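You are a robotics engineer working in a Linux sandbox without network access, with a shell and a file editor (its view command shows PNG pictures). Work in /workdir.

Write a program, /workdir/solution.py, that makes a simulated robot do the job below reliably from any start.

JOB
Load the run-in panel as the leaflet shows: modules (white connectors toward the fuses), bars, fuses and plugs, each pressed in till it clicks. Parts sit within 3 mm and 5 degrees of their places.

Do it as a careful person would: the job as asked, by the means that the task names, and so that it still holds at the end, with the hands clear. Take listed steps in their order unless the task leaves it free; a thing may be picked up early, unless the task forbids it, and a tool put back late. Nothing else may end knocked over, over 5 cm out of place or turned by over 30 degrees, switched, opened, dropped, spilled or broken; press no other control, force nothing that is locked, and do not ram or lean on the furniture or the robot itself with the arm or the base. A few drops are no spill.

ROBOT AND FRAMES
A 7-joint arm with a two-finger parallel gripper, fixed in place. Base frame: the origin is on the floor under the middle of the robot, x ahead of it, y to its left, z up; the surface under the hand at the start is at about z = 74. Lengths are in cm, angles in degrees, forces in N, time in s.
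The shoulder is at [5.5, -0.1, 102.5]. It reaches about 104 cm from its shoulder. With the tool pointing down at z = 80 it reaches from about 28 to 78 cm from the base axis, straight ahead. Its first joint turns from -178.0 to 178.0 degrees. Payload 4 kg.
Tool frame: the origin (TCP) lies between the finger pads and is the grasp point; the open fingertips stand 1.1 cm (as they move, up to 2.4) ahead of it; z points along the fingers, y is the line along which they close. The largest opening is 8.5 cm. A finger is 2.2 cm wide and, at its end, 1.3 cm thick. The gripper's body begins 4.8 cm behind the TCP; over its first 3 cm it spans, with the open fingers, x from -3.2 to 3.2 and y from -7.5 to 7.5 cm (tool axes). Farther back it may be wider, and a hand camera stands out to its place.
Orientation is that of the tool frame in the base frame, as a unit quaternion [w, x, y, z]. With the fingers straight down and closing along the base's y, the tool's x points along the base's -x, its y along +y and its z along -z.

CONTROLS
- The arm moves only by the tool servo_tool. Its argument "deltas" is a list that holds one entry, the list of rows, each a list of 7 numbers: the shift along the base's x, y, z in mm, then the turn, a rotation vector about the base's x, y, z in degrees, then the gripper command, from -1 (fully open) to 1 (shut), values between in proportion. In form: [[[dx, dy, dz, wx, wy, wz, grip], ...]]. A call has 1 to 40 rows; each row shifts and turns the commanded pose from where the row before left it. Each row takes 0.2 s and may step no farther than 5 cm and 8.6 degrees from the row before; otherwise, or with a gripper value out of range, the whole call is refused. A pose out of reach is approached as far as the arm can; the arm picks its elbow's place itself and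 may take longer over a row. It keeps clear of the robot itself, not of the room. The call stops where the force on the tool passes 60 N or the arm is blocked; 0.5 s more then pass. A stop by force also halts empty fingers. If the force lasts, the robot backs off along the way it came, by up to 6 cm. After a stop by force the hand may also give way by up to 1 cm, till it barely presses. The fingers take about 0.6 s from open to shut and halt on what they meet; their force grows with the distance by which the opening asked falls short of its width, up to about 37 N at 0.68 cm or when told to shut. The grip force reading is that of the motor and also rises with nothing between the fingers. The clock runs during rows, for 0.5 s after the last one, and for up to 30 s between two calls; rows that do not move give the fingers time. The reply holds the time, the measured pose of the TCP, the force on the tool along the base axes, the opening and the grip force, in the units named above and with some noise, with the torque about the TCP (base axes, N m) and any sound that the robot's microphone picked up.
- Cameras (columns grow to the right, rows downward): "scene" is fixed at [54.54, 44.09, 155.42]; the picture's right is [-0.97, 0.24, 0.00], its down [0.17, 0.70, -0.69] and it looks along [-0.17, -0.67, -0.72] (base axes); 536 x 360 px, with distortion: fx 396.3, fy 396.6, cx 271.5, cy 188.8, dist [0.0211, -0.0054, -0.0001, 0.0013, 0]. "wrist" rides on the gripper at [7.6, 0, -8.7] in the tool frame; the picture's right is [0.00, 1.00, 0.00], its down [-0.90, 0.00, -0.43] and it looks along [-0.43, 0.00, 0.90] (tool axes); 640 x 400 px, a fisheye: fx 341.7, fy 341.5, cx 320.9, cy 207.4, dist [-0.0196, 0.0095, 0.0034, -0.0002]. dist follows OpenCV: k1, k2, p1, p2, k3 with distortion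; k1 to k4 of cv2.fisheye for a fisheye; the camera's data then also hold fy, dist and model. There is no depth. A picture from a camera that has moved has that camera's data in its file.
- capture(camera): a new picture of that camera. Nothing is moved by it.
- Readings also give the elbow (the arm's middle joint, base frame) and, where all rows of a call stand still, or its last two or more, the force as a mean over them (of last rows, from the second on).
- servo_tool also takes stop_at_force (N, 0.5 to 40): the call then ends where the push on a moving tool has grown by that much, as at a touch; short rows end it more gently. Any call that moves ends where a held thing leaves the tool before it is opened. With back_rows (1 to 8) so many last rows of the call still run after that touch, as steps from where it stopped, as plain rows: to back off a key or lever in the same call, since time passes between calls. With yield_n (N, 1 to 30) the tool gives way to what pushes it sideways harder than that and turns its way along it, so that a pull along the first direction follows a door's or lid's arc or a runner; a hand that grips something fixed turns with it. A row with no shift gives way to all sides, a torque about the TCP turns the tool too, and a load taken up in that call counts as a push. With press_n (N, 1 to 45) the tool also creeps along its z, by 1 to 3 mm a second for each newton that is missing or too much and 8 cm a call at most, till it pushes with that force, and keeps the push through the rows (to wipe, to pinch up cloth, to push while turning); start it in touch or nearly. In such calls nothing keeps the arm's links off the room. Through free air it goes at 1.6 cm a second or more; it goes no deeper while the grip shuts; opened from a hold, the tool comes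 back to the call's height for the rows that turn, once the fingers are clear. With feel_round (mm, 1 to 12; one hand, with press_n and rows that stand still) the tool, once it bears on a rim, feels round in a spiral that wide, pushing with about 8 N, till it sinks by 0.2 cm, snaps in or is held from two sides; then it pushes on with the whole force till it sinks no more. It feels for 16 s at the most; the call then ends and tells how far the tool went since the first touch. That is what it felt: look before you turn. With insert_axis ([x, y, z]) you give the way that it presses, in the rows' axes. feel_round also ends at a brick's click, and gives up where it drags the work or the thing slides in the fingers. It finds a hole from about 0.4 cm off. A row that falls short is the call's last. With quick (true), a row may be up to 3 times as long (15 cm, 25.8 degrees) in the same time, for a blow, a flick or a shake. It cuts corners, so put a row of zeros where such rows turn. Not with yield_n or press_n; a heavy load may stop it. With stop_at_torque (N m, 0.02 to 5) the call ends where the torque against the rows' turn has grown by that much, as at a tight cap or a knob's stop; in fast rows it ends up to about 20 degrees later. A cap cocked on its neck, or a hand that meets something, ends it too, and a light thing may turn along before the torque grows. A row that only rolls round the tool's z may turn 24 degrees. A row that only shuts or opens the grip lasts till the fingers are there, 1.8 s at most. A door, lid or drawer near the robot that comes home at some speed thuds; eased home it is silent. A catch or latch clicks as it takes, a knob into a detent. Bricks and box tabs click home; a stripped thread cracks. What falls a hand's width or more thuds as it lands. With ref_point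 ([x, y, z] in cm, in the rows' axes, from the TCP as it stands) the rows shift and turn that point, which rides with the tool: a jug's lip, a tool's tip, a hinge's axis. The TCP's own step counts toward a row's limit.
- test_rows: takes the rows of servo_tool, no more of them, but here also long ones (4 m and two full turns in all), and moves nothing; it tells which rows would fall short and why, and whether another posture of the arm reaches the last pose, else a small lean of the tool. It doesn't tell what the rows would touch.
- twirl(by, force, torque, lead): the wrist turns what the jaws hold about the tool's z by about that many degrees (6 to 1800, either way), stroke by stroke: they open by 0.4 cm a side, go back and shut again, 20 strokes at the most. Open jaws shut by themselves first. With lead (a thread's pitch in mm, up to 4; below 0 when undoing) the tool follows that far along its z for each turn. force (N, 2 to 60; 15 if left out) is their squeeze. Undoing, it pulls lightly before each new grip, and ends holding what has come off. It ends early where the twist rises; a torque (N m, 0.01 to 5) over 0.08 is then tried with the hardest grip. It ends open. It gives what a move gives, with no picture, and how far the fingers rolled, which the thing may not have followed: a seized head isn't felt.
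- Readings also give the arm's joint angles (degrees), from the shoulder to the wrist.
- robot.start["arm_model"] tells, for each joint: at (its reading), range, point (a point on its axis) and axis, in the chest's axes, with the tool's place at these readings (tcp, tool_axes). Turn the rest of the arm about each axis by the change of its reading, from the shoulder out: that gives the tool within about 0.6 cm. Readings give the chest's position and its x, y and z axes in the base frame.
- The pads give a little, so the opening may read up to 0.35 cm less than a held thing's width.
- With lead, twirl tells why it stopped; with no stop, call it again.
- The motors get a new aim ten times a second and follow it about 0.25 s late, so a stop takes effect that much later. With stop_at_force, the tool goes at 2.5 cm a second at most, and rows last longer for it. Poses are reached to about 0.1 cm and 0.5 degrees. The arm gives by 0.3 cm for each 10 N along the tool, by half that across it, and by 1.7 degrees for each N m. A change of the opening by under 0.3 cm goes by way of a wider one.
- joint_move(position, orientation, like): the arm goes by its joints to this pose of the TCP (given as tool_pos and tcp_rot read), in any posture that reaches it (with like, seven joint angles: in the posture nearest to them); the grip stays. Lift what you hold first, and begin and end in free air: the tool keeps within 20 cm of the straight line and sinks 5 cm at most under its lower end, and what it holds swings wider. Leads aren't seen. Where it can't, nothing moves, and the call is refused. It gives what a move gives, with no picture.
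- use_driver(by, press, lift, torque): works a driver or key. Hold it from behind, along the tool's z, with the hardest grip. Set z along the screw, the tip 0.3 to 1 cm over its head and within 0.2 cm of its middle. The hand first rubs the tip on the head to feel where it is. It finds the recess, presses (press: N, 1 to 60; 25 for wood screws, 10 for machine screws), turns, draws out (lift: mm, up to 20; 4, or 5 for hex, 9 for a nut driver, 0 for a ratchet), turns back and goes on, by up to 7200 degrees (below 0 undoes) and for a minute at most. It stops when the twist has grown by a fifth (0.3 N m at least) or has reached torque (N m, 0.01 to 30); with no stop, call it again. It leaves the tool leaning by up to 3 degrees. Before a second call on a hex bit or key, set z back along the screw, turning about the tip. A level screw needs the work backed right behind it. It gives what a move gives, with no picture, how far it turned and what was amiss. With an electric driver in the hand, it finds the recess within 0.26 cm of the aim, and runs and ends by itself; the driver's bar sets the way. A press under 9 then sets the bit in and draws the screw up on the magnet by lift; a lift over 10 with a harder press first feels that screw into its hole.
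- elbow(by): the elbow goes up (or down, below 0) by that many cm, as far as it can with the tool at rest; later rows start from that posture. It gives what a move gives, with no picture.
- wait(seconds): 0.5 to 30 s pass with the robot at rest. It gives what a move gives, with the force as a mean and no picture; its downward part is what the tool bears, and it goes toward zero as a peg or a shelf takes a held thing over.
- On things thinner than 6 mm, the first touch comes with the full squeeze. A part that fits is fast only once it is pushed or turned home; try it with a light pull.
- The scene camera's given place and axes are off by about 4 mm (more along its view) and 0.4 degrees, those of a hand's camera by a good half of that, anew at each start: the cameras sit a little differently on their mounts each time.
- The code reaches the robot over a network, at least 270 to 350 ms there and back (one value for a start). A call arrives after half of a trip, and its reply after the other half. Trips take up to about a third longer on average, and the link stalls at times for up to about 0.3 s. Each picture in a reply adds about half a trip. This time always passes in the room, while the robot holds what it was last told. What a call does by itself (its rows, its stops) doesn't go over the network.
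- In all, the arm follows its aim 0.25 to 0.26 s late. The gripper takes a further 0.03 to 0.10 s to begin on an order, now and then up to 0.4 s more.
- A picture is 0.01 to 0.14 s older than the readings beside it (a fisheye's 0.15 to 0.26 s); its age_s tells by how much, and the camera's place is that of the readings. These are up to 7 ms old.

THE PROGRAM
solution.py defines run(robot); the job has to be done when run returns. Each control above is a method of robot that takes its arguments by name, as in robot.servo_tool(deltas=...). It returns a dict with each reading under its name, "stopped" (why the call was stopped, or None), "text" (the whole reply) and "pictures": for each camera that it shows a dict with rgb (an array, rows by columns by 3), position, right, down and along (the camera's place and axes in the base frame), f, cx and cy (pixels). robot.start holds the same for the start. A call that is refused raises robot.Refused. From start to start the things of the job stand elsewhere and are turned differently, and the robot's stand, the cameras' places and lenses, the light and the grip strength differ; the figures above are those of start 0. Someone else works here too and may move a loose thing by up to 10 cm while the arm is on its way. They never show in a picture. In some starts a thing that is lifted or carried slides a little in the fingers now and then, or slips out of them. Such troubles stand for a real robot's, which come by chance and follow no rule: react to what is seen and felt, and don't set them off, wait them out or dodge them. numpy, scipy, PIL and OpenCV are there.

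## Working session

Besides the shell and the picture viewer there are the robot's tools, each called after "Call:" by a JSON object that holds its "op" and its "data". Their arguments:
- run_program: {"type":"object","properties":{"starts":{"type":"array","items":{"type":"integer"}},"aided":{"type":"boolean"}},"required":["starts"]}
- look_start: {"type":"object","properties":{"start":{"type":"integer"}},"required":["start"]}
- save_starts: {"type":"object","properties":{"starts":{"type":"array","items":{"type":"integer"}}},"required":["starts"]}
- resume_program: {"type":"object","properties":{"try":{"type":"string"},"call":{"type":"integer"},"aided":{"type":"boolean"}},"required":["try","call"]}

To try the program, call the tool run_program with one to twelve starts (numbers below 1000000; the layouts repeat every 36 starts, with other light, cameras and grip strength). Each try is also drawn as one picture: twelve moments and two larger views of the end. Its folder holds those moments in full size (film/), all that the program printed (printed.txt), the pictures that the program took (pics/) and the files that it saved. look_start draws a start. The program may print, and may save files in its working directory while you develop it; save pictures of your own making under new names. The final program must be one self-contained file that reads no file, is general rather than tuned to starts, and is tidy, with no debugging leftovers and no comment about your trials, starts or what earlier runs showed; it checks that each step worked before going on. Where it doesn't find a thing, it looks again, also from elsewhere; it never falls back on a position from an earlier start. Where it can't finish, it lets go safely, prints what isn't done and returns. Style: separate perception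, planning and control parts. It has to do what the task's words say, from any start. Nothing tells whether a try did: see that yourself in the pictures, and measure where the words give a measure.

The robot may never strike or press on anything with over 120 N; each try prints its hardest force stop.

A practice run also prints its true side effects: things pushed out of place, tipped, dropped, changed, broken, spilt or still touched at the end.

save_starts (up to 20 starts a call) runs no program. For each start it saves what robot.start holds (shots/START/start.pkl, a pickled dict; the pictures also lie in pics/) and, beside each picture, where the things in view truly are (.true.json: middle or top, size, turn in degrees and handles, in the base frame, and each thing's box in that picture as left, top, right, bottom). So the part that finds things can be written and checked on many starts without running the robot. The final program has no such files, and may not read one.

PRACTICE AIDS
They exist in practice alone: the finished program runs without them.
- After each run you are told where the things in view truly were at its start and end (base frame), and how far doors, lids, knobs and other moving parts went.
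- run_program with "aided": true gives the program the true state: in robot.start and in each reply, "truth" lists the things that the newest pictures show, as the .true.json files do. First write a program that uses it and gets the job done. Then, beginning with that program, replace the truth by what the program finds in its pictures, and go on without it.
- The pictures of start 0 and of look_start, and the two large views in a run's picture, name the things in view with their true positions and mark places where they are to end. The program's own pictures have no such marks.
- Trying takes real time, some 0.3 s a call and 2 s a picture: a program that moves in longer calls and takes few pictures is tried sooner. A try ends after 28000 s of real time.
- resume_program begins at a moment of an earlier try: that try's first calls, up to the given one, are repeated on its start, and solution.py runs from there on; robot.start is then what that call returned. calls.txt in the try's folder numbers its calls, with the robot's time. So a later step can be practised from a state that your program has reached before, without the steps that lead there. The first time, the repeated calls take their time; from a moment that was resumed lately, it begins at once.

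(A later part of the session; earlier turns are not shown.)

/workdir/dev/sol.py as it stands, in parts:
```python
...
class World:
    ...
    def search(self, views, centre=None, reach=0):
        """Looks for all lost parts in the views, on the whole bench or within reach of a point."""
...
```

```bash
cd /workdir && cat dev/x_log.py dev/hooks.py dev/evs.py dev/lg.sh dev/show.py dev/t20.py dev/t23.py; ls dev; ls runs
```

```text
# ---- development logging ----
import sys, time, pickle, traceback; sys.path.insert(0,'/workdir/dev')
from rec import Rec
import hooks
_run = run
def run(robot):
    robot = Rec(robot); hooks.install(globals(), robot)
    try: _run(robot)
    except Exception:
        robot.say(traceback.format_exc()); raise
    finally: hooks.finish(robot)
"""Wraps the program's functions so that a run logs what it saw and decided (dev only)."""
import numpy as np, time, pickle, builtins, resource
def install(G,R):
    np.set_printoptions(suppress=True,precision=2,linewidth=200)
    ev=open('ev.pkl','ab'); S={}
    def rel(a,b):
        d=G['inverse'](a)@b; return f"{d[:3,3].round(2)} {G['rotvec_of'](d[:3,:3]).round(1)}"
    def loc(p):
        W=S.get('W'); return (G['carry'](G['inverse'](W.panel),p)).round(1) if W else p
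    def dump(tag,part,pose,view,**k): pickle.dump(dict(tag=tag,n=getattr(view,'n',None),kind=part.kind.name,colour=part.colour,pose=pose,mount=G['inverse'](view.given)@view.pose,**k),ev); ev.flush()
    def wrap(owner,name,after=None,before=None):
        f=owner[name] if isinstance(owner,dict) else getattr(owner,name)
        def g(*a,**k):
            b=before(*a,**k) if before else None; t=time.process_time(); r=f(*a,**k)
            if after: after(r,b,time.process_time()-t,*a,**k)
            return r
        owner.__setitem__(name,g) if isinstance(owner,dict) else setattr(owner,name,g)
    def tag(r,b,t,*a,**k): r.n=R.n
    wrap(G['Arm'],'photo',tag)
    def searched(r,b,t,W,views,*a):
        S['W']=W; R.say(f'  SEARCH {t:.0f}s',[(p.name,loc(p.centre()).tolist()) if p.pose is not None else 'LOST '+p.name for p in b] if len(b)<8 else ['LOST '+p.name for p in b if p.pose is None])
        for p in b:
            if p.pose is not None and len(b)<8: dump('found',p,p.pose,p.views[0])
    wrap(G['World'],'search',searched,lambda W,*a:[p for p in W.parts if p.pose is None])
    def confirmed(r,b,t,W,p,v):
        sh=G['support'](p.shape,p.pose,[v]); R.say(f'  CONFIRM {p.name} {r} {rel(b,p.pose)} share {sh:.2f} up {p.pose[2,:3].round(2)} {t:.1f}s'); dump('confirm' if r else 'NOconfirm',p,p.pose,v)
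    wrap(G['World'],'confirm',confirmed,lambda W,p,v:p.pose)
    def planned(m,b,t,P,parts,seats,hand=None):
        pickle.dump(dict(tag='world',n=R.n,panel=P.world.panel,leaflet=P.world.leaflet,racks=[(G['RACKS'].index(a),q) for a,q in P.world.racks],poses=[p.pose for p in P.world.parts],colour=parts[0].colour,seats=[s.pose for s in seats],hand=hand),ev); ev.flush()
        if m is None: return R.say(f'  PLAN none {parts[0].name} {t:.1f}s')
        lean=[round(float(G['angle_between']((q@m.grasp)[:3,2],-G['Z']))) for q in (m.part.pose,m.goal)]
        R.say(f'  PLAN {m.part.name} at {loc(m.part.centre())} -> {"seat" if m.seat else "ASIDE"} {loc(m.goal[:3,3])} cost {m.cost:.1f} w {m.width:.1f} spare {m.spare} lean {lean} {t:.1f}s')
    wrap(G['Planner'],'next_move',planned)
    def held(r,b,t,p,pose,v):
        ax=v.tool[:3,:3]; c=p.shape.centre
        R.say(f"  INHAND {p.name} share {r[1]:.2f} d {((G['carry'](r[0],c)-G['carry'](pose,c))@ax).round(2)} rot {(G['rotvec_of'](r[0][:3,:3]@pose[:3,:3].T)@ax).round(1)}"); dump('inhand',p,r[0],v,prior=pose)
    wrap(G,'in_hand',held)
    def sits(r,b,t,W,p,seat,views):
        q=G['fit'](p.shape,seat,views,(.3,.3,.05,1,1,4),.3); R.say(f"  SITS {p.name} {r} {rel(seat,q)} share {G['support'](p.shape,q,views):.2f}"); dump('sits' if r else 'NOsits',p,seat,views[0])
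    wrap(G['World'],'sits',sits)
    def inserted(r,b,t,H,m): R.say(f"  INSERTED {m.part.name} {rel(m.goal,H.arm.pose@G['inverse'](m.grasp))} {H.arm.sounds}")
    wrap(G['Handler'],'insert',inserted)
    def say(*a): R.say('  PRINT',*a); builtins.print(*a)
    G['print']=say
def finish(R): R.say(f'END cpu {time.process_time():.0f}s mem {resource.getrusage(0).ru_maxrss/1e3:.0f}MB real {time.time()-R.t0:.0f}s')
from ds import *
def events(run): return list(records(run+'/ev.pkl'))
def all_views(run,mount=None):
    vs={}; n=-1
    for name,k,r in records(run+'/rec.pkl'):
        n+=1
        if isinstance(r,str): continue
        if name=='start': start=r
        if 'tool_pos' in r: last=r
        if name=='capture' and k['camera']=='wrist': vs[n]=View(r['pictures']['wrist'],pose_r(last),last['finger_gap'],mount); vs[n].truth=r.get('truth')
    return start,vs
KINDS={k.name:k for k in (MODULE,BAR,FUSE,PLUG)}
def world_at(run,n):
    start=next(records(run+'/rec.pkl'))[2]; e=[e for e in events(run) if e['tag']=='world' and e['n']<=n][-1]; K=Kinematics(start)
    W=World(e['panel'],[],[(RACKS[i],q) for i,q in e['racks']],e['leaflet'],K.shoulder)
    for p,q in zip(W.parts,e['poses']): p.pose=q
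    return start,W,K,e
def calls(run): return list(records(run+'/rec.pkl'))
#!/bin/bash
# lg.sh run_start from to
f=/workdir/runs/${1%_*}_start${1#*_}/log.txt
awk -v a="$2" -v b="$3" '/^#/{n=substr($1,2)+0} n>=a&&n<=b' $f | grep -v "capture" | sed 's/stopped in row/STOP/; s/: the force on the tool changed.*//; s/ t=[0-9.]*//; s/.mean force.*//; s/stop_at_force/f/; s/joint \[[-0-9, ]*\]/joint/' | cut -c1-${4:-150}
"""show.py run:n[,n..] ... : overlays of the events nearest before call n; prints truth comparison"""
from evs import *
ims=[]
for a in sys.argv[1:]:
    r,ns=a.split(':'); run=glob.glob(f'runs/{r.split("_")[0]}_start{r.split("_")[1]}')[0]; ev=[e for e in events(run) if e['tag']!='world' and e['n']]; _,vs=all_views(run)
    for n in map(int,ns.split(',')):
        e=[e for e in ev if e['n']<=n][-1]; v=vs[e['n']]; v.remount(e['mount']); p=Part(KINDS[e['kind']],e['colour']); p.pose=e['pose']
        size=float(os.environ.get('SIZE',28 if p.kind is BAR else 5 if p.kind is FUSE else 9))
        try: d,dy,dt,t=compare(p,v.truth); o=f'd {d.round(2)} yaw {dy:.1f} tilt {dt:.1f} (true tilt {t["tilt"]})'
        except Exception as x: o=''
        print(r,e['n'],e['tag'],p.name,'up',p.pose[2,:3].round(2),o)
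        ims.append(label(draw(v,[(p.shape,p.pose)],size=size,n=300),f'{r} #{e["n"]} {e["tag"]}'))
        if os.environ.get('RAW'): ims.append(draw(v,[],p.centre(),size=size,n=300))
tile(ims,6,'v/a.png')
from evs import *
run=sys.argv[1]; C=calls(run)
for n in map(int,sys.argv[2:]):
    st,W,K,e=world_at(run,n); T=W.terrain()
    a=[c[2] for c in C[:n] if not isinstance(c[2],str) and 'tool_pos' in c[2]][-1]; b=C[n][2]
    qa,qb=np.array(a['joint angles']),np.array(b['joint angles']); arc=K.forward(np.linspace(qa,qb,11)); H=hand_cloud(4,2.5)
    print(n,qa,qb,'\n z',arc[:,2,3].round(1),'\n lean',angle_between(arc[:,:3,2],-Z).round(),'\n room',T.room(arc,H,0).round(1), b['text'][-200:].replace('\n',' | '))
    from scipy.spatial.transform import Slerp
    A,B=pose_r(a),pose_r(b); line=pose_of(Slerp([0,1],Rotation.from_matrix([A[:3,:3],B[:3,:3]]))(np.linspace(0,1,11)).as_matrix(),np.linspace(A[:3,3],B[:3,3],11))
    print(' slerp room',T.room(line,H,0).round(1)); print([ (RACKS.index(s),q[:3,3].round(1),round(heading(q[:3,0]))) for s,q in W.racks])
_,vs=all_views(run); tile([label(vs[n].rgb.copy(),str(n)) for n in (79,81,92,100)if n in vs],2,'v/a.png')
for n in (54,79,81,92): print(n,[(t['centre'],t['yaw']) for t in vs[n].truth if 'carrier' in t['name']])
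from evs import *
import re
for run in sorted(glob.glob('runs/'+sys.argv[1]+'_start*')):
    C=calls(run); ev=events(run); P=[e for e in ev if e['tag']=='world'][0]['panel']; L=open(run+'/log.txt').read().split('\n')
    for e in ev:
        if e['tag']=='confirm' and e['kind']==sys.argv[2]:
            seq=[]
            for n in range(e['n']+1,min(e['n']+12,len(C))):
                name,k,r=C[n]
                if name!='servo_tool': break
                seq.append((n,k,r))
                if k['deltas'][0][0][6]==1: break
            if not seq or seq[-1][1]['deltas'][0][0][6]!=1: continue
            (n,_,a),(_,_,b)=seq[-2:]; T=pose_r(a); g=a['finger_gap']; stop=any(s[2]['stopped'] for s in seq)
            low=carry(T,lattice((-1.1,1.1),(-g/2,g/2),[fingertip(g)]))[:,2].min()
            p=Part(KINDS[e['kind']],e['colour']); body=carry(e['pose'],lattice(*p.shape.boxes[0].T))
            i=[j for j,l in enumerate(L) if l.startswith(f'#{e["n"]} ')][0]; plan=[l for l in L[i:i+4] if 'PLAN' in l][0].split('cost')[1]
            nxt=[l for l in L[i:] if 'INHAND' in l or 'PRINT' in l][0]
            if len(sys.argv)>3 and float(plan.split()[0])<float(sys.argv[3]) and 'INHAND' in nxt: continue
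            print(run[9:],n,f'bench {P[2,3]-1.4:.2f} low {low-74:.2f} top {body[:,2].max()-74:.2f} stop {int(stop)} F {a["contact_force"][2]:.1f}>{b["contact_force"][2]:.1f} gap {b["finger_gap"]}',plan[:-5],'|',re.sub(r'INHAND \w+ \w+|PRINT|  +','',nxt)[:50])
__pycache__
coarse.pkl
ds.py
dv.py
evs.py
hooks.py
lg.sh
lib.py
m_cal.py
m_more.py
m_more2.py
m_panel.py
m_parts.py
metro.py
mont.py
panel.pkl
panel2.pkl
rec.py
replay.py
show.py
sol.py
t1.py
t10.py
t11.py
t12.py
t13.py
t14.py
t15.py
t16.py
t17.py
t18.py
t19.py
t2.py
t20.py
t21.py
t22.py
t23.py
t3.py
t4.py
t5.py
t6.py
t7.py
t8.py
t9.py
t_find.py
x_jm.py
x_log.py
x_survey.py
003_start0
004_start0
005_start0
006_start0
007_start0
007_start1
007_start3
008_start10
008_start11
008_start12
008_start13
008_start14
008_start2
008_start4
008_start5
008_start6
008_start7
008_start8
008_start9
009_start15
009_start16
009_start17
009_start18
009_start19
009_start20
009_start21
009_start22
009_start23
009_start24
009_start25
010_start0
010_start10
010_start12
010_start3
011_start0
012_start1
012_start17
012_start25
012_start26
012_start27
012_start4
012_start6
012_start7
```

```bash
cd /workdir && for s in 17 25 6 4 26; do echo == $s; grep -E "INHAND .*(fuse|bar|plug)|INSERTED .*(fuse|bar|plug)|SITS .*(fuse|bar|plug)|feel_round|PRINT" runs/012_start$s/log.txt | cut -c1-170 | sed 's/servo_tool//; s/ t=[0-9.]*//' | awk '{ if ($0 ~ /feel_round/) print "    FEEL", substr($0, length($0)-60); else print $0}'; done | head -150
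```

```text
== 17
  INHAND bar share 0.60 d [ 0.01 -0.01 -0.01] rot [ 0.   0.2 -0. ]
  INSERTED bar [0.1  0.02 0.06] [-0.   0.  -0.2] ['snap']
  SITS bar True [0.09 0.   0.01] [ 0.2  0.3 -0.2] share 0.65
  INHAND bar share 0.52 d [ 0.04  0.05 -0.01] rot [ 0.  -0.2  0.1]
  INSERTED bar [ 0.07 -0.04  0.1 ] [-0.3  0.2  0.2] ['snap']
  SITS bar True [-0.   -0.02  0.02] [0.2 0.3 0.1] share 0.67
  INHAND bar share 0.60 d [0.07 0.05 0.01] rot [ 0.  -1.3  0.1]
  INSERTED bar [-0.15  0.04  0.18] [ 0.2 -0.1  0.2] ['snap']
  SITS bar True [0.   0.01 0.02] [-0.2 -0.4  0.1] share 0.65
  INHAND pink fuse share 0.47 d [0.   0.02 0.  ] rot [-0.  -0.9  0. ]
  INHAND pink fuse share 0.48 d [ 0.02 -0.04 -0.  ] rot [ 0.  -1.2 -0. ]
    FEEL 57, 78.29] F=[0.1, 0.5, 0.5] gap=1.89  ['mean force: [-0.98, 
  INSERTED pink fuse [-0.02  0.02  0.03] [ 0.6 -4.4  0.8] ['snap']
  SITS pink fuse True [0.16 0.   0.02] [-0.3 -0.1  1.1] share 0.37
  INHAND orange fuse share 0.39 d [-0.01  0.02  0.  ] rot [-0.  -0.7 -0. ]
  INHAND orange fuse share 0.38 d [ 0.02 -0.02  0.01] rot [ 0.  -0.5 -0. ]
    FEEL 27, 78.78] F=[0.1, -0.4, -0.4] gap=1.87  ['mean force: [-0.39
  INSERTED orange fuse [0.04 0.1  0.1 ] [-0.6 -0.8  0.8] ['snap']
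  SITS orange fuse True [0.13 0.07 0.01] [ 0.1 -0.1  0.1] share 0.28
  INHAND purple fuse share 0.35 d [ 0.19 -0.08  0.01] rot [ 0.  -0.6 -0. ]
  INHAND purple fuse share 0.38 d [-0.04 -0.    0.  ] rot [ 0.  -0.1 -0. ]
    FEEL 28, 78.64] F=[0.1, -0.1, 0.6] gap=1.93  ['mean force: [-1.84,
  INSERTED purple fuse [-0.05 -0.    0.01] [-1.7  2.1  2.6] ['snap']
  SITS purple fuse True [-0.12  0.02 -0.  ] [0.2 0.1 0.5] share 0.40
  INHAND white plug share 0.52 d [-0.12 -0.    0.03] rot [ 0.  -1.7 -0. ]
  INHAND white plug share 0.49 d [ 0.   -0.    0.03] rot [ 0. -0. -0.]
    FEEL 38, 78.82] F=[0.7, 0.4, -3.0] gap=3.21  ['mean force: [-0.92,
  INSERTED white plug [0.1  0.01 0.04] [ 0.4 -0.2 -0.1] ['snap']
  SITS white plug True [ 0.08 -0.02  0.01] [ 0.2 -0.3  0. ] share 0.74
  INHAND yellow plug share 0.59 d [ 0.03  0.   -0.  ] rot [ 0. -1. -0.]
  INHAND yellow plug share 0.57 d [ 0.01  0.   -0.  ] rot [ 0.  -0.6 -0. ]
    FEEL .09, 78.8] F=[1.5, -0.5, -0.4] gap=3.18  ['mean force: [-1.44
  INSERTED yellow plug [-0.06 -0.08  0.06] [ 2.2 -2.   0. ] ['snap']
  SITS yellow plug True [-0.11 -0.09  0.02] [ 0.4 -0.8  0.8] share 0.58
  PRINT The panel is loaded.
== 25
  PRINT bar: it slipped out of the fingers; trying again
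  INHAND bar share 0.62 d [ 0.03 -0.01 -0.02] rot [-0.  -0.6 -0. ]
  INSERTED bar [-0.09  0.05  0.05] [-0.2 -0.2  0.1] ['snap']
  SITS bar True [0.08 0.02 0.02] [0.  0.2 0. ] share 0.70
  INHAND bar share 0.63 d [-0.01  0.07 -0.  ] rot [-0.   0.1  0.1]
  INSERTED bar [0.05 0.   0.  ] [-0.2  0.  -0.1] ['snap']
  SITS bar True [ 0.04 -0.01 -0.01] [-0.1  0.3 -0.1] share 0.73
  INHAND bar share 0.68 d [-0.04 -0.01  0.05] rot [-0.  -1.6  0.1]
  INSERTED bar [-0.04  0.05  0.09] [ 0.1 -0.  -0.1] ['snap']
  SITS bar True [-0.03 -0.01 -0.02] [-0.3 -0.1  0. ] share 0.63
  PRINT pink fuse: it slipped out of the fingers; trying again
  INHAND pink fuse share 0.60 d [-0.15  0.02 -0.  ] rot [ 0.   0.3 -0. ]
  INHAND pink fuse share 0.17 d [0.12 0.03 0.01] rot [-0.   0.1  0. ]
  PRINT pink fuse: it isn't held as it should be; trying again
  INHAND pink fuse share 0.46 d [ 0.13 -0.02  0.01] rot [ 0.  -0.5 -0. ]
  INHAND pink fuse share 0.47 d [ 0.05 -0.01  0.  ] rot [ 0.  -0.1 -0. ]
    FEEL 16, 78.8] F=[0.3, -0.2, 0.0] gap=1.86  ['mean force: [-0.16, 
  INSERTED pink fuse [ 0.07 -0.01  0.07] [0.1 1.6 0.3] ['snap']
  SITS pink fuse True [-0.07 -0.06 -0.01] [0.3 0.2 2.6] share 0.41
  INHAND orange fuse share 0.51 d [-0.13  0.06  0.  ] rot [-0. -1.  0.]
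  INHAND orange fuse share 0.25 d [ 0.12 -0.    0.01] rot [-0.  -0.5  0. ]
  PRINT orange fuse: it isn't held as it should be; trying again
  PRINT orange fuse: the fingers didn't close on it as they should; trying again
  INHAND orange fuse share 0.37 d [-0.04 -0.04 -0.  ] rot [-0.   0.3 -0. ]
  INHAND orange fuse share 0.38 d [-0.02  0.03  0.  ] rot [-0.  -0.6  0. ]
  INSERTED orange fuse [-0.01  0.04 -0.  ] [0.  0.5 0.1] ['snap']
  SITS orange fuse True [ 0.01  0.01 -0.01] [-0.1  0.2 -0.6] share 0.30
  PRINT purple fuse: the fingers didn't close on it as they should; trying again
  INHAND purple fuse share 0.44 d [-0.09  0.02 -0.  ] rot [0.  0.8 0. ]
  INHAND purple fuse share 0.39 d [ 0.17 -0.01  0.01] rot [ 0.  -0.4 -0. ]
  INHAND purple fuse share 0.39 d [ 0.06 -0.01  0.01] rot [ 0.  -0.2 -0. ]
    FEEL .56, 78.56] F=[1.3, 0.4, -1.1] gap=1.92  ['mean force: [-1.05
  INSERTED purple fuse [-0.09  0.05 -0.07] [-0.5  3.6  3.4] ['snap']
  SITS purple fuse True [ 0.01  0.02 -0.01] [0.2 0.2 1.2] share 0.40
  INHAND white plug share 0.50 d [ 0.08  0.   -0.  ] rot [ 0. -0. -0.]
  INHAND white plug share 0.62 d [-0.   -0.    0.02] rot [ 0.  -2.8 -0. ]
    FEEL .9, 78.82] F=[-0.4, -1.0, 0.4] gap=3.21  ['mean force: [-0.82
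  INSERTED white plug [0.04 0.05 0.03] [-0.4  0.   0. ] ['snap']
  SITS white plug True [0.05 0.05 0.03] [-0.5  1.4  0.1] share 0.77
  INHAND yellow plug share 0.49 d [-0.1  -0.    0.02] rot [-0.  -0.7  0. ]
  INHAND yellow plug share 0.47 d [0.   0.   0.02] rot [-0.  -0.1  0. ]
    FEEL .1, 78.9] F=[-0.1, -0.1, -0.1] gap=3.18  ['mean force: [0.4, 
  INSERTED yellow plug [-0.07  0.09  0.04] [0.7 0.1 0. ] ['snap']
  SITS yellow plug True [-0.06  0.01  0.  ] [-0.   0.2  0.3] share 0.72
  PRINT The panel is loaded.
== 6
  PRINT green module: the fingers didn't close on it as they should; trying again
  PRINT green module: it isn't held as it should be; trying again
  PRINT red module: it isn't held as it should be; trying again
  INHAND bar share 0.63 d [-0.08  0.09 -0.01] rot [-0.   0.4 -0. ]
  INSERTED bar [-0.06  0.03  0.01] [-0.1  0.3 -0. ] ['snap']
  SITS bar True [0.08 0.02 0.01] [-0.1  0.4 -0.1] share 0.73
  INHAND bar share 0.69 d [-0.   -0.02 -0.01] rot [-0.   0.6  0. ]
  INSERTED bar [ 0.01 -0.06  0.01] [-0.2 -0.1  0.1] ['snap']
  SITS bar True [-0.04  0.03  0.01] [-0.  -0.2  0.1] share 0.71
  INHAND bar share 0.67 d [-0.1  -0.02 -0.02] rot [0.  0.2 0. ]
  INSERTED bar [0.18 0.02 0.03] [-0.   0.1 -0.2] ['snap']
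  SITS bar True [0.11 0.05 0.01] [ 0.2  0.6 -0.2] share 0.72
  INHAND pink fuse share 0.65 d [-0.12  0.09 -0.  ] rot [-0.  -0.7 -0. ]
  INHAND pink fuse share 0.51 d [0.05 0.02 0.  ] rot [ 0.  -0.6 -0. ]
  INHAND pink fuse share 0.44 d [ 0. -0.  0.] rot [ 0.  -0.5 -0. ]
    FEEL 77, 78.62] F=[0.0, 0.2, 0.3] gap=1.89  ['mean force: [-0.59, 
  INSERTED pink fuse [-0.05 -0.03  0.08] [-0.3  2.6 -0.2] ['snap']
  SITS pink fuse True [-0.09 -0.08  0.01] [0.4 0.2 2. ] share 0.46
  PRINT orange fuse: the fingers didn't close on it as they should; trying again
  INHAND orange fuse share 0.36 d [-0.11 -0.02 -0.01] rot [ 0.   0.2 -0. ]
  INHAND orange fuse share 0.42 d [-0.06  0.01 -0.  ] rot [-0.  -0.1 -0. ]
  INHAND orange fuse share 0.34 d [-0.01 -0.01  0.  ] rot [ 0.  -0.2 -0. ]
    FEEL .52, 78.57] F=[-0.3, 0.0, 0.4] gap=1.88  ['mean force: [0.26,
  INSERTED orange fuse [ 0.05 -0.04  0.04] [-0.1  2.5 -0.4] ['snap']
  SITS orange fuse True [-0.14 -0.09  0.01] [-0.1  0.1 -0.1] share 0.31
  INHAND purple fuse share 0.43 d [-0.04 -0.04  0.  ] rot [ 0.  2. -0.]
  INHAND purple fuse share 0.54 d [0.1  0.03 0.01] rot [-0.  -0.2 -0. ]
  INHAND purple fuse share 0.46 d [-0.   -0.02  0.01] rot [0.  0.2 0. ]
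    FEEL .13, 78.57] F=[0.0, 0.2, 0.9] gap=1.87  ['mean force: [-0.31,
  INSERTED purple fuse [0.01 0.04 0.05] [ 0.2  2.7 -0.6] ['snap']
  SITS purple fuse True [-0.02 -0.03 -0.01] [0.1 0.1 1.3] share 0.43
  INHAND white plug share 0.53 d [-0.03  0.02  0.  ] rot [-0.  -0.3  0. ]
  INHAND white plug share 0.53 d [0.01 0.01 0.01] rot [-0.   0.2  0. ]
    FEEL .09, 78.88] F=[0.0, 0.1, 1.1] gap=1.56  ['mean force: [0.34, 
  INSERTED white plug [-0.05  0.14  0.07] [-1.7  0.1 -0.1] ['snap']
  SITS white plug True [-0.01  0.15  0.  ] [-0.  -0.2 -1.2] share 0.65
  INHAND yellow plug share 0.51 d [-0.01  0.    0.  ] rot [ 0.  -0.8 -0. ]
  INHAND yellow plug share 0.53 d [ 0.01 -0.   -0.  ] rot [-0.   0.3  0. ]
    FEEL .88, 79.11] F=[-1.6, 0.7, 0.8] gap=1.6  ['mean force: [-0.2, 
  INSERTED yellow plug [-0.04 -0.05  0.06] [ 0.1  0.1 -0.1] ['snap']
  SITS yellow plug True [ 0.02 -0.03  0.  ] [0.6 0.  0.4] share 0.68
  PRINT The panel is loaded.
== 4
  PRINT green module: it isn't held as it should be; trying again
  INHAND bar share 0.59 d [-0.05  0.03  0.01] rot [ 0. -1. -0.]
  INSERTED bar [-0.04  0.01  0.28] [ 0.  -0.1 -0.1] ['snap']
  SITS bar True [-0.06 -0.03  0.01] [-0.1 -0.4 -0.1] share 0.71
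  INHAND bar share 0.60 d [-0.04  0.03  0.02] rot [ 0.  -0.3 -0.1]
  INSERTED bar [0.02 0.   0.08] [ 0.3 -0.2 -0. ] ['snap']
  SITS bar True [-0.01  0.04 -0.01] [0.3 0.4 0.1] share 0.71
  INHAND bar share 0.70 d [-0.06  0.04  0.03] rot [-0.   0.3 -0. ]
  INSERTED bar [ 0.01 -0.06  0.12] [-0.1  0.  -0.2] ['snap']
  SITS bar True [ 0.01 -0.13 -0.  ] [-0.4 -0.  -0.3] share 0.66
  INHAND pink fuse share 0.43 d [0.12 0.02 0.01] rot [-0.  -1.1 -0. ]
  INHAND pink fuse share 0.42 d [ 0.14 -0.    0.  ] rot [ 0.  -0.5 -0. ]
  INHAND pink fuse share 0.35 d [0.04 0.03 0.  ] rot [ 0.  -0.6 -0. ]
    FEEL 89, 78.42] F=[-0.4, 0.5, 0.4] gap=1.86  ['mean force: [-0.72,
  INSERTED pink fuse [ 0.01 -0.03 -0.02] [ 0.1 -2.5  0.5] ['snap']
  SITS pink fuse True [ 0.09 -0.01 -0.  ] [-0.  -0.2  0.4] share 0.41
  INHAND orange fuse share 0.34 d [ 0.02 -0.03  0.  ] rot [ 0.  -0.2 -0. ]
  INHAND orange fuse share 0.38 d [ 0.01 -0.04 -0.  ] rot [ 0.  -0.4 -0. ]
    FEEL 86, 78.22] F=[0.1, 0.5, -0.3] gap=1.88  ['mean force: [-0.91,
  INSERTED orange fuse [0.05 0.08 0.08] [0.2 6.9 0.5] ['snap']
  SITS orange fuse True [-0.25 -0.    0.02] [-0.   0.1 -0.4] share 0.23
  PRINT purple fuse: the fingers didn't close on it as they should; trying again
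  INHAND purple fuse share 0.43 d [-0.09  0.04 -0.  ] rot [-0.   1.3  0. ]
  INHAND purple fuse share 0.50 d [0.14 0.03 0.01] rot [-0.  -0.4  0. ]
```

```bash
cd /workdir && n=$(grep -n "INHAND white plug" runs/012_start17/log.txt | head -1 | cut -d: -f1); sed -n "$((n-3)),$((n+22))p" runs/012_start17/log.txt | cut -c1-330; echo; n=$(grep -n "INHAND orange fuse" runs/012_start25/log.txt | tail -2 | head -1 | cut -d: -f1); sed -n "$((n-1)),$((n+14))p" runs/012_start25/log.txt | cut -c1-260; cat dev/rec.py
```

```text
#376 joint [0, 0, 0, 0, 0, 0, 0]  t=931.3 p=[40.44, -17.41, 83.74] F=[-0.3, -0.5, -0.9] gap=3.21 [-32, 30, 0, 112, -9, 43, -51] 
#377 servo [-0.0, -0.0, -32.0] {'stop_at_force': 6} t=933.5 p=[40.5, -17.45, 80.52] F=[0.2, 0.0, -0.5] gap=3.21  
#378 capture wrist real=1009
  INHAND white plug share 0.52 d [-0.12 -0.    0.03] rot [ 0.  -1.7 -0. ]
#379 servo [0.0, -0.7, -7.8] {'stop_at_force': 6} t=935.5 p=[40.47, -17.4, 79.74] F=[-0.4, -0.2, -1.4] gap=3.21  
#380 servo [0.0, 0.0, -13.3] {'stop_at_force': 6} t=938.1 p=[40.46, -17.36, 79.26] F=[0.1, 2.2, 1.0] gap=3.21  ['stopped in row 9: the force on the tool changed by as much as was asked; the commanded pos']
#381 servo [0.0, 0.0, 11.0]  t=939.2 p=[40.52, -17.52, 80.44] F=[0.0, 0.0, -0.3] gap=3.21  
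#382 servo [0.0, 0.0, 2.0] {'stop_at_force': 6} t=940.2 p=[40.51, -17.48, 80.52] F=[-0.3, -0.2, 0.3] gap=3.21  
#383 capture wrist real=1017
  INHAND white plug share 0.49 d [ 0.   -0.    0.03] rot [ 0. -0. -0.]
#384 servo [0.0, 0.0, -7.7] {'stop_at_force': 6} t=942.1 p=[40.37, -17.45, 79.73] F=[0.5, 0.4, -0.2] gap=3.21  
#385 servo [0.0, 0.0, -13.0] {'stop_at_force': 6} t=944.8 p=[40.48, -17.37, 79.23] F=[0.4, 0.9, -0.4] gap=3.21  ['stopped in row 9: the force on the tool changed by as much as was asked; the commanded pos']
#386 servo [0.0, 0.0, 0.0] {'press_n': 15, 'feel_round': 4, 'insert_axis': [0, 0, -1]} t=956.5 p=[40.46, -17.38, 78.82] F=[0.7, 0.4, -3.0] gap=3.21  ['mean force: [-0.92, 0.32, 7.72]', 'the tool went since the first touch: [-0.02, 0.0, -0.38]', 'heard: snap', 'stopped in row 3: it sank and bears again, or is held from two sides;
  INSERTED white plug [0.1  0.01 0.04] [ 0.4 -0.2 -0.1] ['snap']
#387 servo [0.0, 0.0, 0.0]  t=957.8 p=[40.47, -17.41, 78.92] F=[0.2, 0.7, -0.4] gap=3.7  ['mean force: [0.1, -0.14, -0.66]']
#388 servo [0.0, 0.0, 15.0]  t=959.4 p=[40.56, -17.41, 80.42] F=[-0.2, 0.6, -0.7] gap=3.72  
#389 servo [0.0, 0.0, 35.0]  t=960.7 p=[40.44, -17.26, 83.99] F=[-0.1, -0.1, 0.1] gap=3.72  
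#390 servo [0.0, 0.0, 0.0]  t=962.2 p=[40.44, -17.26, 83.96] F=[-0.5, 0.0, 0.6] gap=8.55  ['mean force: [-0.07, 0.24, -0.04]']
#391 capture wrist real=1037
  SITS white plug True [ 0.08 -0.02  0.01] [ 0.2 -0.3  0. ] share 0.74
  PLAN yellow plug at [16.9 18.2  0.1] -> seat [18.1  3.6  0.7] cost 0.4 w 3.1 spare 0.65 lean [0, 0] 0.6s
#392 joint [2, 0, 4, 0, -3, 0, 2]  t=968.9 p=[62.26, -16.03, 82.22] F=[0.5, -0.8, 0.0] gap=8.55 [-14, 49, 4, 73, -3, 58, -139] 
#393 capture wrist real=1043
  CONFIRM yellow plug True [-0.06  0.01  0.  ] [-0. -0. -1.] share 0.65 up [-0. -0.  1.] 0.7s
  PLAN yellow plug at [16.9 18.2  0.1] -> seat [18.1  3.6  0.7] cost 0.3 w 3.1 spare 0.65 lean [0, 0] 0.5s
#394 servo [0.0, 0.0, 0.0]  t=972.0 p=[62.26, -16.03, 82.22] F=[0.2, -0.4, -0.1] gap=4.49  ['mean force: [0.08, -0.04, -0.01]']

#482 capture wrist real=1195
  INHAND orange fuse share 0.37 d [-0.04 -0.04 -0.  ] rot [-0.   0.3 -0. ]
#483 servo [0.6, -0.1, -8.0] {'stop_at_force': 6} t=1065.0 p=[47.36, -40.93, 76.99] F=[-0.4, -0.3, 0.1] gap=1.89  
#484 servo [0.0, 0.0, -7.0] {'stop_at_force': 2.5} t=1068.0 p=[47.31, -40.85, 76.42] F=[0.0, 0.3, 0.6] gap=1.89  ['stopped in row 8: the force on the tool changed by as much as was asked; the commanded pos']
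#485 servo [0.0, 0.0, 0.0]  t=1069.2 p=[47.31, -40.85, 76.42] F=[-0.6, 1.1, 0.5] gap=3.22  ['mean force: [0.37, 0.15, 0.09]']
#486 servo [0.0, 0.0, 15.0]  t=1070.8 p=[47.43, -40.89, 77.86] F=[-1.3, -0.6, 0.0] gap=3.22  
#487 servo [0.0, 0.0, 35.0]  t=1072.1 p=[47.37, -40.95, 81.4] F=[-0.6, -0.4, -0.4] gap=3.22  
#488 servo [0.0, 0.0, 0.0]  t=1073.5 p=[47.42, -40.98, 81.3] F=[0.3, -0.2, 0.8] gap=8.5  ['mean force: [0.11, -0.21, 0.16]']
  PLAN orange fuse at [ 6.  18.4 -1.3] -> seat [14.1  0.   0.8] cost 4.0 w 1.9 spare 0.65 lean [45, 45] 0.2s
#489 joint [-1, 0, -1, 0, 1, 0, -1]  t=1075.0 p=[47.38, -40.96, 83.88] F=[0.7, 0.0, 0.6] gap=8.5 [-45, 48, -1, 73, 1, 60, 74] 
#490 joint [-1, 1, -1, -1, 1, 0, -1]  t=1078.3 p=[46.12, -41.5, 81.64] F=[0.4, -0.5, 0.4] gap=8.5 [-78, 58, -19, 80, -36, 56, 121] 
#491 capture wrist real=1210
  CONFIRM orange fuse True [ 0.11 -0.02 -0.06] [ 0.3  0.3 -0.1] share 0.70 up [ 1.  0. -0.] 0.4s
  PLAN orange fuse at [ 5.9 18.5 -1.2] -> seat [14.1  0.   0.8] cost 3.1 w 1.9 spare 0.65 lean [53, 38] 0.2s
#492 servo [0.0, 0.0, 0.0]  t=1080.9 p=[46.11, -41.5, 81.63] F=[-0.3, 1.0, -0.4] gap=3.17  ['mean force: [-0.21, 0.03, -0.01]']
#493 servo [-3.5, -2.5, -22.8] {'stop_at_force': 6} t=1082.7 p=[45.75, -41.81, 79.36] F=[-0.1, 0.4, -0.5] gap=3.17  
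"""Recording proxy: logs every call and reply, and saves views with the tool pose."""
import pickle,time,numpy as np
class Rec:
    def __init__(s,robot):
        s.r=robot; s.start=robot.start; s.Refused=robot.Refused; s.n=0; s.log=open('log.txt','a'); s.pk=open('rec.pkl','ab'); s.t0=time.time(); s.truth=robot.start.get('truth')
        pickle.dump(('start',{},robot.start),s.pk); s.pk.flush()
    def say(s,*a): print(*a,file=s.log,flush=True)
    def __getattr__(s,name):
        def call(**kw):
            s.n+=1
            try: r=getattr(s.r,name)(**kw)
            except s.Refused as e:
                s.say(f'#{s.n} {name} REFUSED {str(e)[:200]}'); pickle.dump((name,kw,str(e)),s.pk); s.pk.flush(); raise
            pickle.dump((name,kw,r),s.pk); s.pk.flush()
            if r.get('truth'): s.truth=r['truth']
            if name=='capture': s.say(f'#{s.n} capture {kw["camera"]} real={time.time()-s.t0:.0f}')
            elif name=='test_rows': s.say(f'#{s.n} test_rows',r['text'][:300])
            else:
                extra=[l[:90] for l in r['text'].split('\n') if not l.startswith(('t:','tool_pos','tcp_rot','contact_f','torque','finger_','joint','elbow','chest'))]
                o={k:v for k,v in kw.items() if k not in('deltas','position','orientation','like')}
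                d=np.sum(kw['deltas'][0],0)[:3].round(1).tolist() if 'deltas' in kw else np.round(np.array(r['joint angles'])-kw['like']).astype(int).tolist() if 'like' in kw else ''
                s.say(f"#{s.n} {name[:5]} {d} {o or ''} t={r['t']} p={r['tool_pos']} F={r['contact_force']} gap={r['finger_gap']}",np.round(r['joint angles']).astype(int).tolist() if name=='joint_move' else '',extra or '')
            return r
        return call
def records(path):
    f=open(path,'rb')
    while True:
        try: yield pickle.load(f)
        except EOFError: return
```

```bash
cd /workdir && cat > dev/t24.py <<'E'
from evs import *
import re
for run in sorted(glob.glob('runs/'+sys.argv[1]+'_start*')):
    L=open(run+'/log.txt').read().split('\n'); seq=[]
    for l in L:
        if 'INHAND' in l and (not seq or seq[0].split()[1:3]!=l.split()[1:3]): seq=[l]
        elif l.startswith('#') and seq and ' servo ' in l: seq.append(l)
        elif 'INSERTED' in l:
            if sys.argv[2] in l:
                P=lambda s:np.array(eval(re.search(r'p=(\[.*?\])',s)[1])); end=P(seq[-1]); o=[]
                for s in seq[1:]:
                    if 'stopped' in s or 'heard' in s:
                        f=re.search(r"stop_at_force': (\d+)",s); w=re.search(r'touch: (\[.*?\])',s)
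                        o.append(f"{'f'+f[1] if f else 'FEEL'} {(P(s)-end).round(2)} F{eval(re.search(r'F=(\[.*?\])',s)[1])[2]:.0f} {w[1] if w else ''}{'*' if 'snap' in s else ''}")
                print(run[9:],' | '.join(o))
            seq=[]
        elif 'PLAN' in l: seq=[]
E
for k in fuse plug bar module; do echo $k; OMP_NUM_THREADS=1 python3 dev/t24.py 012 $k | head -24; done
```

```text
fuse
start17 f6 [0.02 0.19 0.65] F-1  | f6 [0.05 0.2  0.74] F1  | FEEL [0. 0. 0.] F0 [-0.06, -0.17, -0.74]*
start17 f6 [ 0.12 -0.03  0.6 ] F0  | f6 [ 0.09 -0.11  0.62] F-0  | FEEL [0. 0. 0.] F-0 [-0.09, 0.11, -0.61]*
start17 f6 [-0.14  0.11  0.62] F1  | f6 [-0.13  0.06  0.64] F0  | FEEL [0. 0. 0.] F1 [0.12, -0.01, -0.61]*
start25 f6 [0.12 0.05 0.41] F-0  | f6 [0.1  0.02 0.41] F0  | FEEL [0. 0. 0.] F0 [-0.07, -0.05, -0.37]*
start25 f6 [ 0.01 -0.01  0.36] F-1  | f18 [0. 0. 0.] F12 *
start25 f6 [-0.11  0.09  0.73] F-1  | f6 [-0.1   0.08  0.74] F1  | FEEL [0. 0. 0.] F-1 [0.1, -0.08, -0.71]*
start26 f6 [0.08 0.   0.55] F2  | f6 [0.14 0.08 0.56] F-0  | FEEL [0. 0. 0.] F2 [-0.13, -0.03, -0.56]*
start26 f6 [0.18 0.13 0.61] F0  | f6 [0.1  0.08 0.65] F0  | FEEL [0. 0. 0.] F1 [-0.11, -0.07, -0.53]*
start26 f6 [0.09 0.01 0.63] F-0  | f6 [0.05 0.03 0.6 ] F-1  | FEEL [0. 0. 0.] F1 [-0.06, -0.05, -0.54]*
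start4 f6 [-0.05  0.05  0.72] F0  | f6 [0.02 0.1  0.76] F0  | FEEL [0. 0. 0.] F0 [-0.01, -0.08, -0.72]*
start4 f6 [0.16 0.19 0.77] F1  | f6 [0.1  0.21 0.79] F-1  | FEEL [0. 0. 0.] F-0 [-0.12, -0.17, -0.72]*
start4 f6 [0.02 0.03 0.62] F-0  | f6 [0.04 0.02 0.58] F0  | FEEL [0. 0. 0.] F1 [-0.02, -0.01, -0.47]*
start6 f6 [ 0.04 -0.02  0.56] F-1  | f6 [0.04 0.12 0.67] F1  | FEEL [0. 0. 0.] F0 [-0.07, -0.13, -0.65]*
start6 f6 [0.14 0.04 0.67] F0  | f6 [0.07 0.08 0.66] F1  | FEEL [0. 0. 0.] F0 [-0.09, -0.04, -0.58]*
start6 f6 [0.15 0.04 0.66] F-1  | f6 [0.11 0.07 0.68] F0  | FEEL [0. 0. 0.] F1 [-0.12, -0.06, -0.61]*
start7 f6 [0.09 0.04 0.58] F-0  | f6 [0.04 0.06 0.63] F1  | FEEL [0. 0. 0.] F1 [-0.04, -0.05, -0.5]*
start7 f6 [ 0.02 -0.04  0.44] F0  | f6 [0.03 0.04 0.38] F1  | f18 [0. 0. 0.] F9 *
plug
start17 f6 [0.   0.02 0.44] F1  | f6 [0.02 0.01 0.41] F-0  | FEEL [0. 0. 0.] F-3 [-0.02, 0.0, -0.38]*
start17 f6 [ 0.21 -0.1   0.41] F0  | f6 [ 0.3  -0.2   0.47] F1  | FEEL [0. 0. 0.] F-0 [-0.31, 0.2, -0.44]*
start25 f6 [0.07 0.13 0.39] F0  | f6 [-0.04 -0.01  0.38] F-0  | FEEL [0. 0. 0.] F0 [0.04, -0.02, -0.34]*
start25 f6 [-0.01  0.04  0.44] F0  | f6 [0.02 0.03 0.43] F2  | FEEL [0. 0. 0.] F-0 [0.0, -0.01, -0.43]*
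start26 f6 [-0.02 -0.34  0.58] F1  | f6 [-0.02 -0.21  0.57] F1  | FEEL [0. 0. 0.] F-2 [0.01, 0.23, -0.56]*
start26 f6 [-0.09  0.09  0.4 ] F-2  | f6 [-0.06  0.    0.46] F1  | FEEL [0. 0. 0.] F0 [0.07, 0.0, -0.42]*
start4 f6 [ 0.02 -0.07  0.45] F0  | f6 [ 0.1  -0.1   0.51] F1  | FEEL [0. 0. 0.] F-1 [-0.06, 0.09, -0.48]*
start4 f6 [-0.03  0.01  0.42] F0  | f6 [-0.02 -0.04  0.45] F0  | FEEL [0. 0. 0.] F1 [0.0, 0.02, -0.42]*
start6 f6 [ 0.18 -0.2   0.42] F2  | f6 [ 0.14 -0.13  0.4 ] F1  | FEEL [0. 0. 0.] F1 [-0.16, 0.15, -0.36]*
start6 f6 [-0.01  0.03  0.43] F-1  | f6 [-0.07  0.06  0.49] F1  | FEEL [0. 0. 0.] F1 [0.07, -0.03, -0.44]*
bar
start1 f6 [0. 0. 0.] F0 *
start1 f6 [0. 0. 0.] F-1 *
start17 f6 [0. 0. 0.] F1 *
start17 f6 [0. 0. 0.] F0 *
start17 f6 [0. 0. 0.] F-1 *
start25 f6 [0. 0. 0.] F2 *
start25 f6 [0. 0. 0.] F0 *
start25 f6 [0. 0. 0.] F-0 *
start26 f6 [0. 0. 0.] F0 *
start26 f6 [0. 0. 0.] F-2 *
start26 f6 [0. 0. 0.] F0 *
start27 f6 [0. 0. 0.] F-2 *
start27 f6 [ 0.02 -0.29  1.2 ] F-1  | f6 [ 0.04 -0.12  0.95] F1  | FEEL [0. 0. 0.] F0 [-0.03, 0.08, -0.82]*
start4 f6 [0. 0. 0.] F-1 *
start4 f6 [0. 0. 0.] F-2 *
start4 f6 [0. 0. 0.] F-0 *
start6 f6 [0. 0. 0.] F1 *
start6 f6 [-0.07 -0.03  0.19] F1  | f18 [0. 0. 0.] F19 *
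start6 f6 [0. 0. 0.] F0 *
start7 f6 [0. 0. 0.] F-2 *
start7 f6 [0. 0. 0.] F-0 *
start7 f6 [0. 0. 0.] F0 *
module
start1 f6 [0. 0. 0.] F1 *
start1 f6 [0. 0. 0.] F0 *
start1 f6 [0. 0. 0.] F-1 *
start1 f6 [0. 0. 0.] F0 *
start1 f6 [0. 0. 0.] F-0 *
start1 f6 [0. 0. 0.] F1 *
start1 f6 [0.03 0.07 0.12] F1  | f6 [0.06 0.06 0.2 ] F1  | FEEL [0. 0. 0.] F1 [-0.05, -0.06, -0.18]*
start1 f6 [0.02 0.   0.18] F1  | f18 [0. 0. 0.] F16 *
start1 f6 [0. 0. 0.] F-2 *
start17 f6 [0. 0. 0.] F-1 *
start17 f6 [0. 0. 0.] F1 *
start17 f6 [0. 0. 0.] F0 *
start17 f6 [0. 0. 0.] F1 *
start17 f6 [0. 0. 0.] F0 *
start17 f6 [0. 0. 0.] F-2 *
start17 f6 [0. 0. 0.] F0 *
start17 f6 [0. 0. 0.] F1 *
start17 f6 [0. 0. 0.] F-2 *
start25 f6 [0. 0. 0.] F-2 *
start25 f6 [0. 0. 0.] F0 *
start25 f6 [0. 0. 0.] F-2 *
start25 f6 [0. 0. 0.] F1 *
start25 f6 [0. 0. 0.] F1 *
start25 f6 [0. 0. 0.] F0 *
```

```bash
cd /workdir && ls runs/012_start4 runs/012_start4/film | head -40; cat runs/012_start4/printed.txt | tail -3; du -sh runs; df -h /workdir | tail -1; cat dev/ds.py
```

```text
runs/012_start4:
calls.txt
ev.pkl
film
film.png
log.txt
pics
printed.txt
rec.pkl
solution.py

runs/012_start4/film:
00_0s.png
01_43s.png
02_98s.png
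03_153s.png
04_222s.png
05_321s.png
06_406s.png
07_561s.png
08_782s.png
09_1021s.png
10_1134s.png
11_1306s.png
white plug: it isn't held as it should be; trying again
white plug: it isn't held as it should be; trying again
The panel is loaded.
1.8G	runs
/dev/vda        252G  3.2G   78G   4% /
from dv import *
from rec import records
import os
def pose_r(r):
    w,x,y,z=r['tcp_rot']; return pose_of(Rotation.from_quat([x,y,z,w]).as_matrix(),r['tool_pos'])
def views_of(run,mount=None):
    vs=[]; truth={}
    for n,k,r in records(run+'/rec.pkl'):
        if isinstance(r,str): continue
        if n=='start': start=r
        if 'tool_pos' in r: last=r
        if n=='capture' and k['camera']=='wrist': vs.append(View(r['pictures']['wrist'],pose_r(last),last['finger_gap'],mount))
        for t in r.get('truth') or []: truth[(t['name'],tuple(t['centre']))]=t
    return start,vs,list(truth.values())
SURV={int(d.split('start')[1]):d for d in sorted(glob.glob('/workdir/runs/00[7-9]_start*'))}
def data(s):
    run=SURV[s]; c=run+'/cal.pkl'
    start,vs,truth=views_of(run)
    if not os.path.exists(c):
        P=find_panel(vs[:4],Plan(pose_of(None,Z*75.42),(0,80),(-70,60),.4),np.r_[225,270]); P,M=calibrate(P,vs); pickle.dump((P,M),open(c,'wb'))
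    P,M=pickle.load(open(c,'rb'))
    for v in vs: v.remount(M)
    if not truth: truth=json.load(open(f'/workdir/shots/{s}/pics/000_scene.true.json'))['things']
    return start,P,vs,truth
NAME={'plug-in module':'module','hold-down bar':'bar','fuse':'fuse','supply link':'plug','loopback plug':'plug'}
def world(s,parts=True):
    st,P,vs,tr=data(s); f=SURV[s]+'/fix.pkl'
    if not os.path.exists(f):
        B=shifted(P,-Z*1.4); pickle.dump(([(RACKS.index(a),b) for a,b in find_racks(B,vs)],find_leaflet(B,vs+[View(st['pictures']['scene'])])),open(f,'wb'))
    R,L=pickle.load(open(f,'rb')); K=Kinematics(st)
    W=World(P,read_labels(P,vs[:4]),[(RACKS[i],p) for i,p in R],L,K.shoulder)
    if parts:
        for p,q in zip(W.parts,pickle.load(open(SURV[s]+'/parts.pkl','rb'))): p.pose=q
    return st,W,vs,tr
def compare(p,tr):
    c=p.centre(); ts=[t for t in tr if NAME.get(t['name'])==p.kind.name]
    t=min(ts,key=lambda t:np.linalg.norm(t['centre']-c)); d=c-t['centre']; tilt=angle_between(p.pose[:3,2],Z)
    m=360 if p.kind is MODULE else 180
    dy=(heading(p.pose[:3,0])-t['yaw']+m/2)%m-m/2 if t['tilt']<50 else (heading(p.pose[:3,1])-90-t['yaw']+90)%180-90
    return d,dy,tilt-t['tilt'],t
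```

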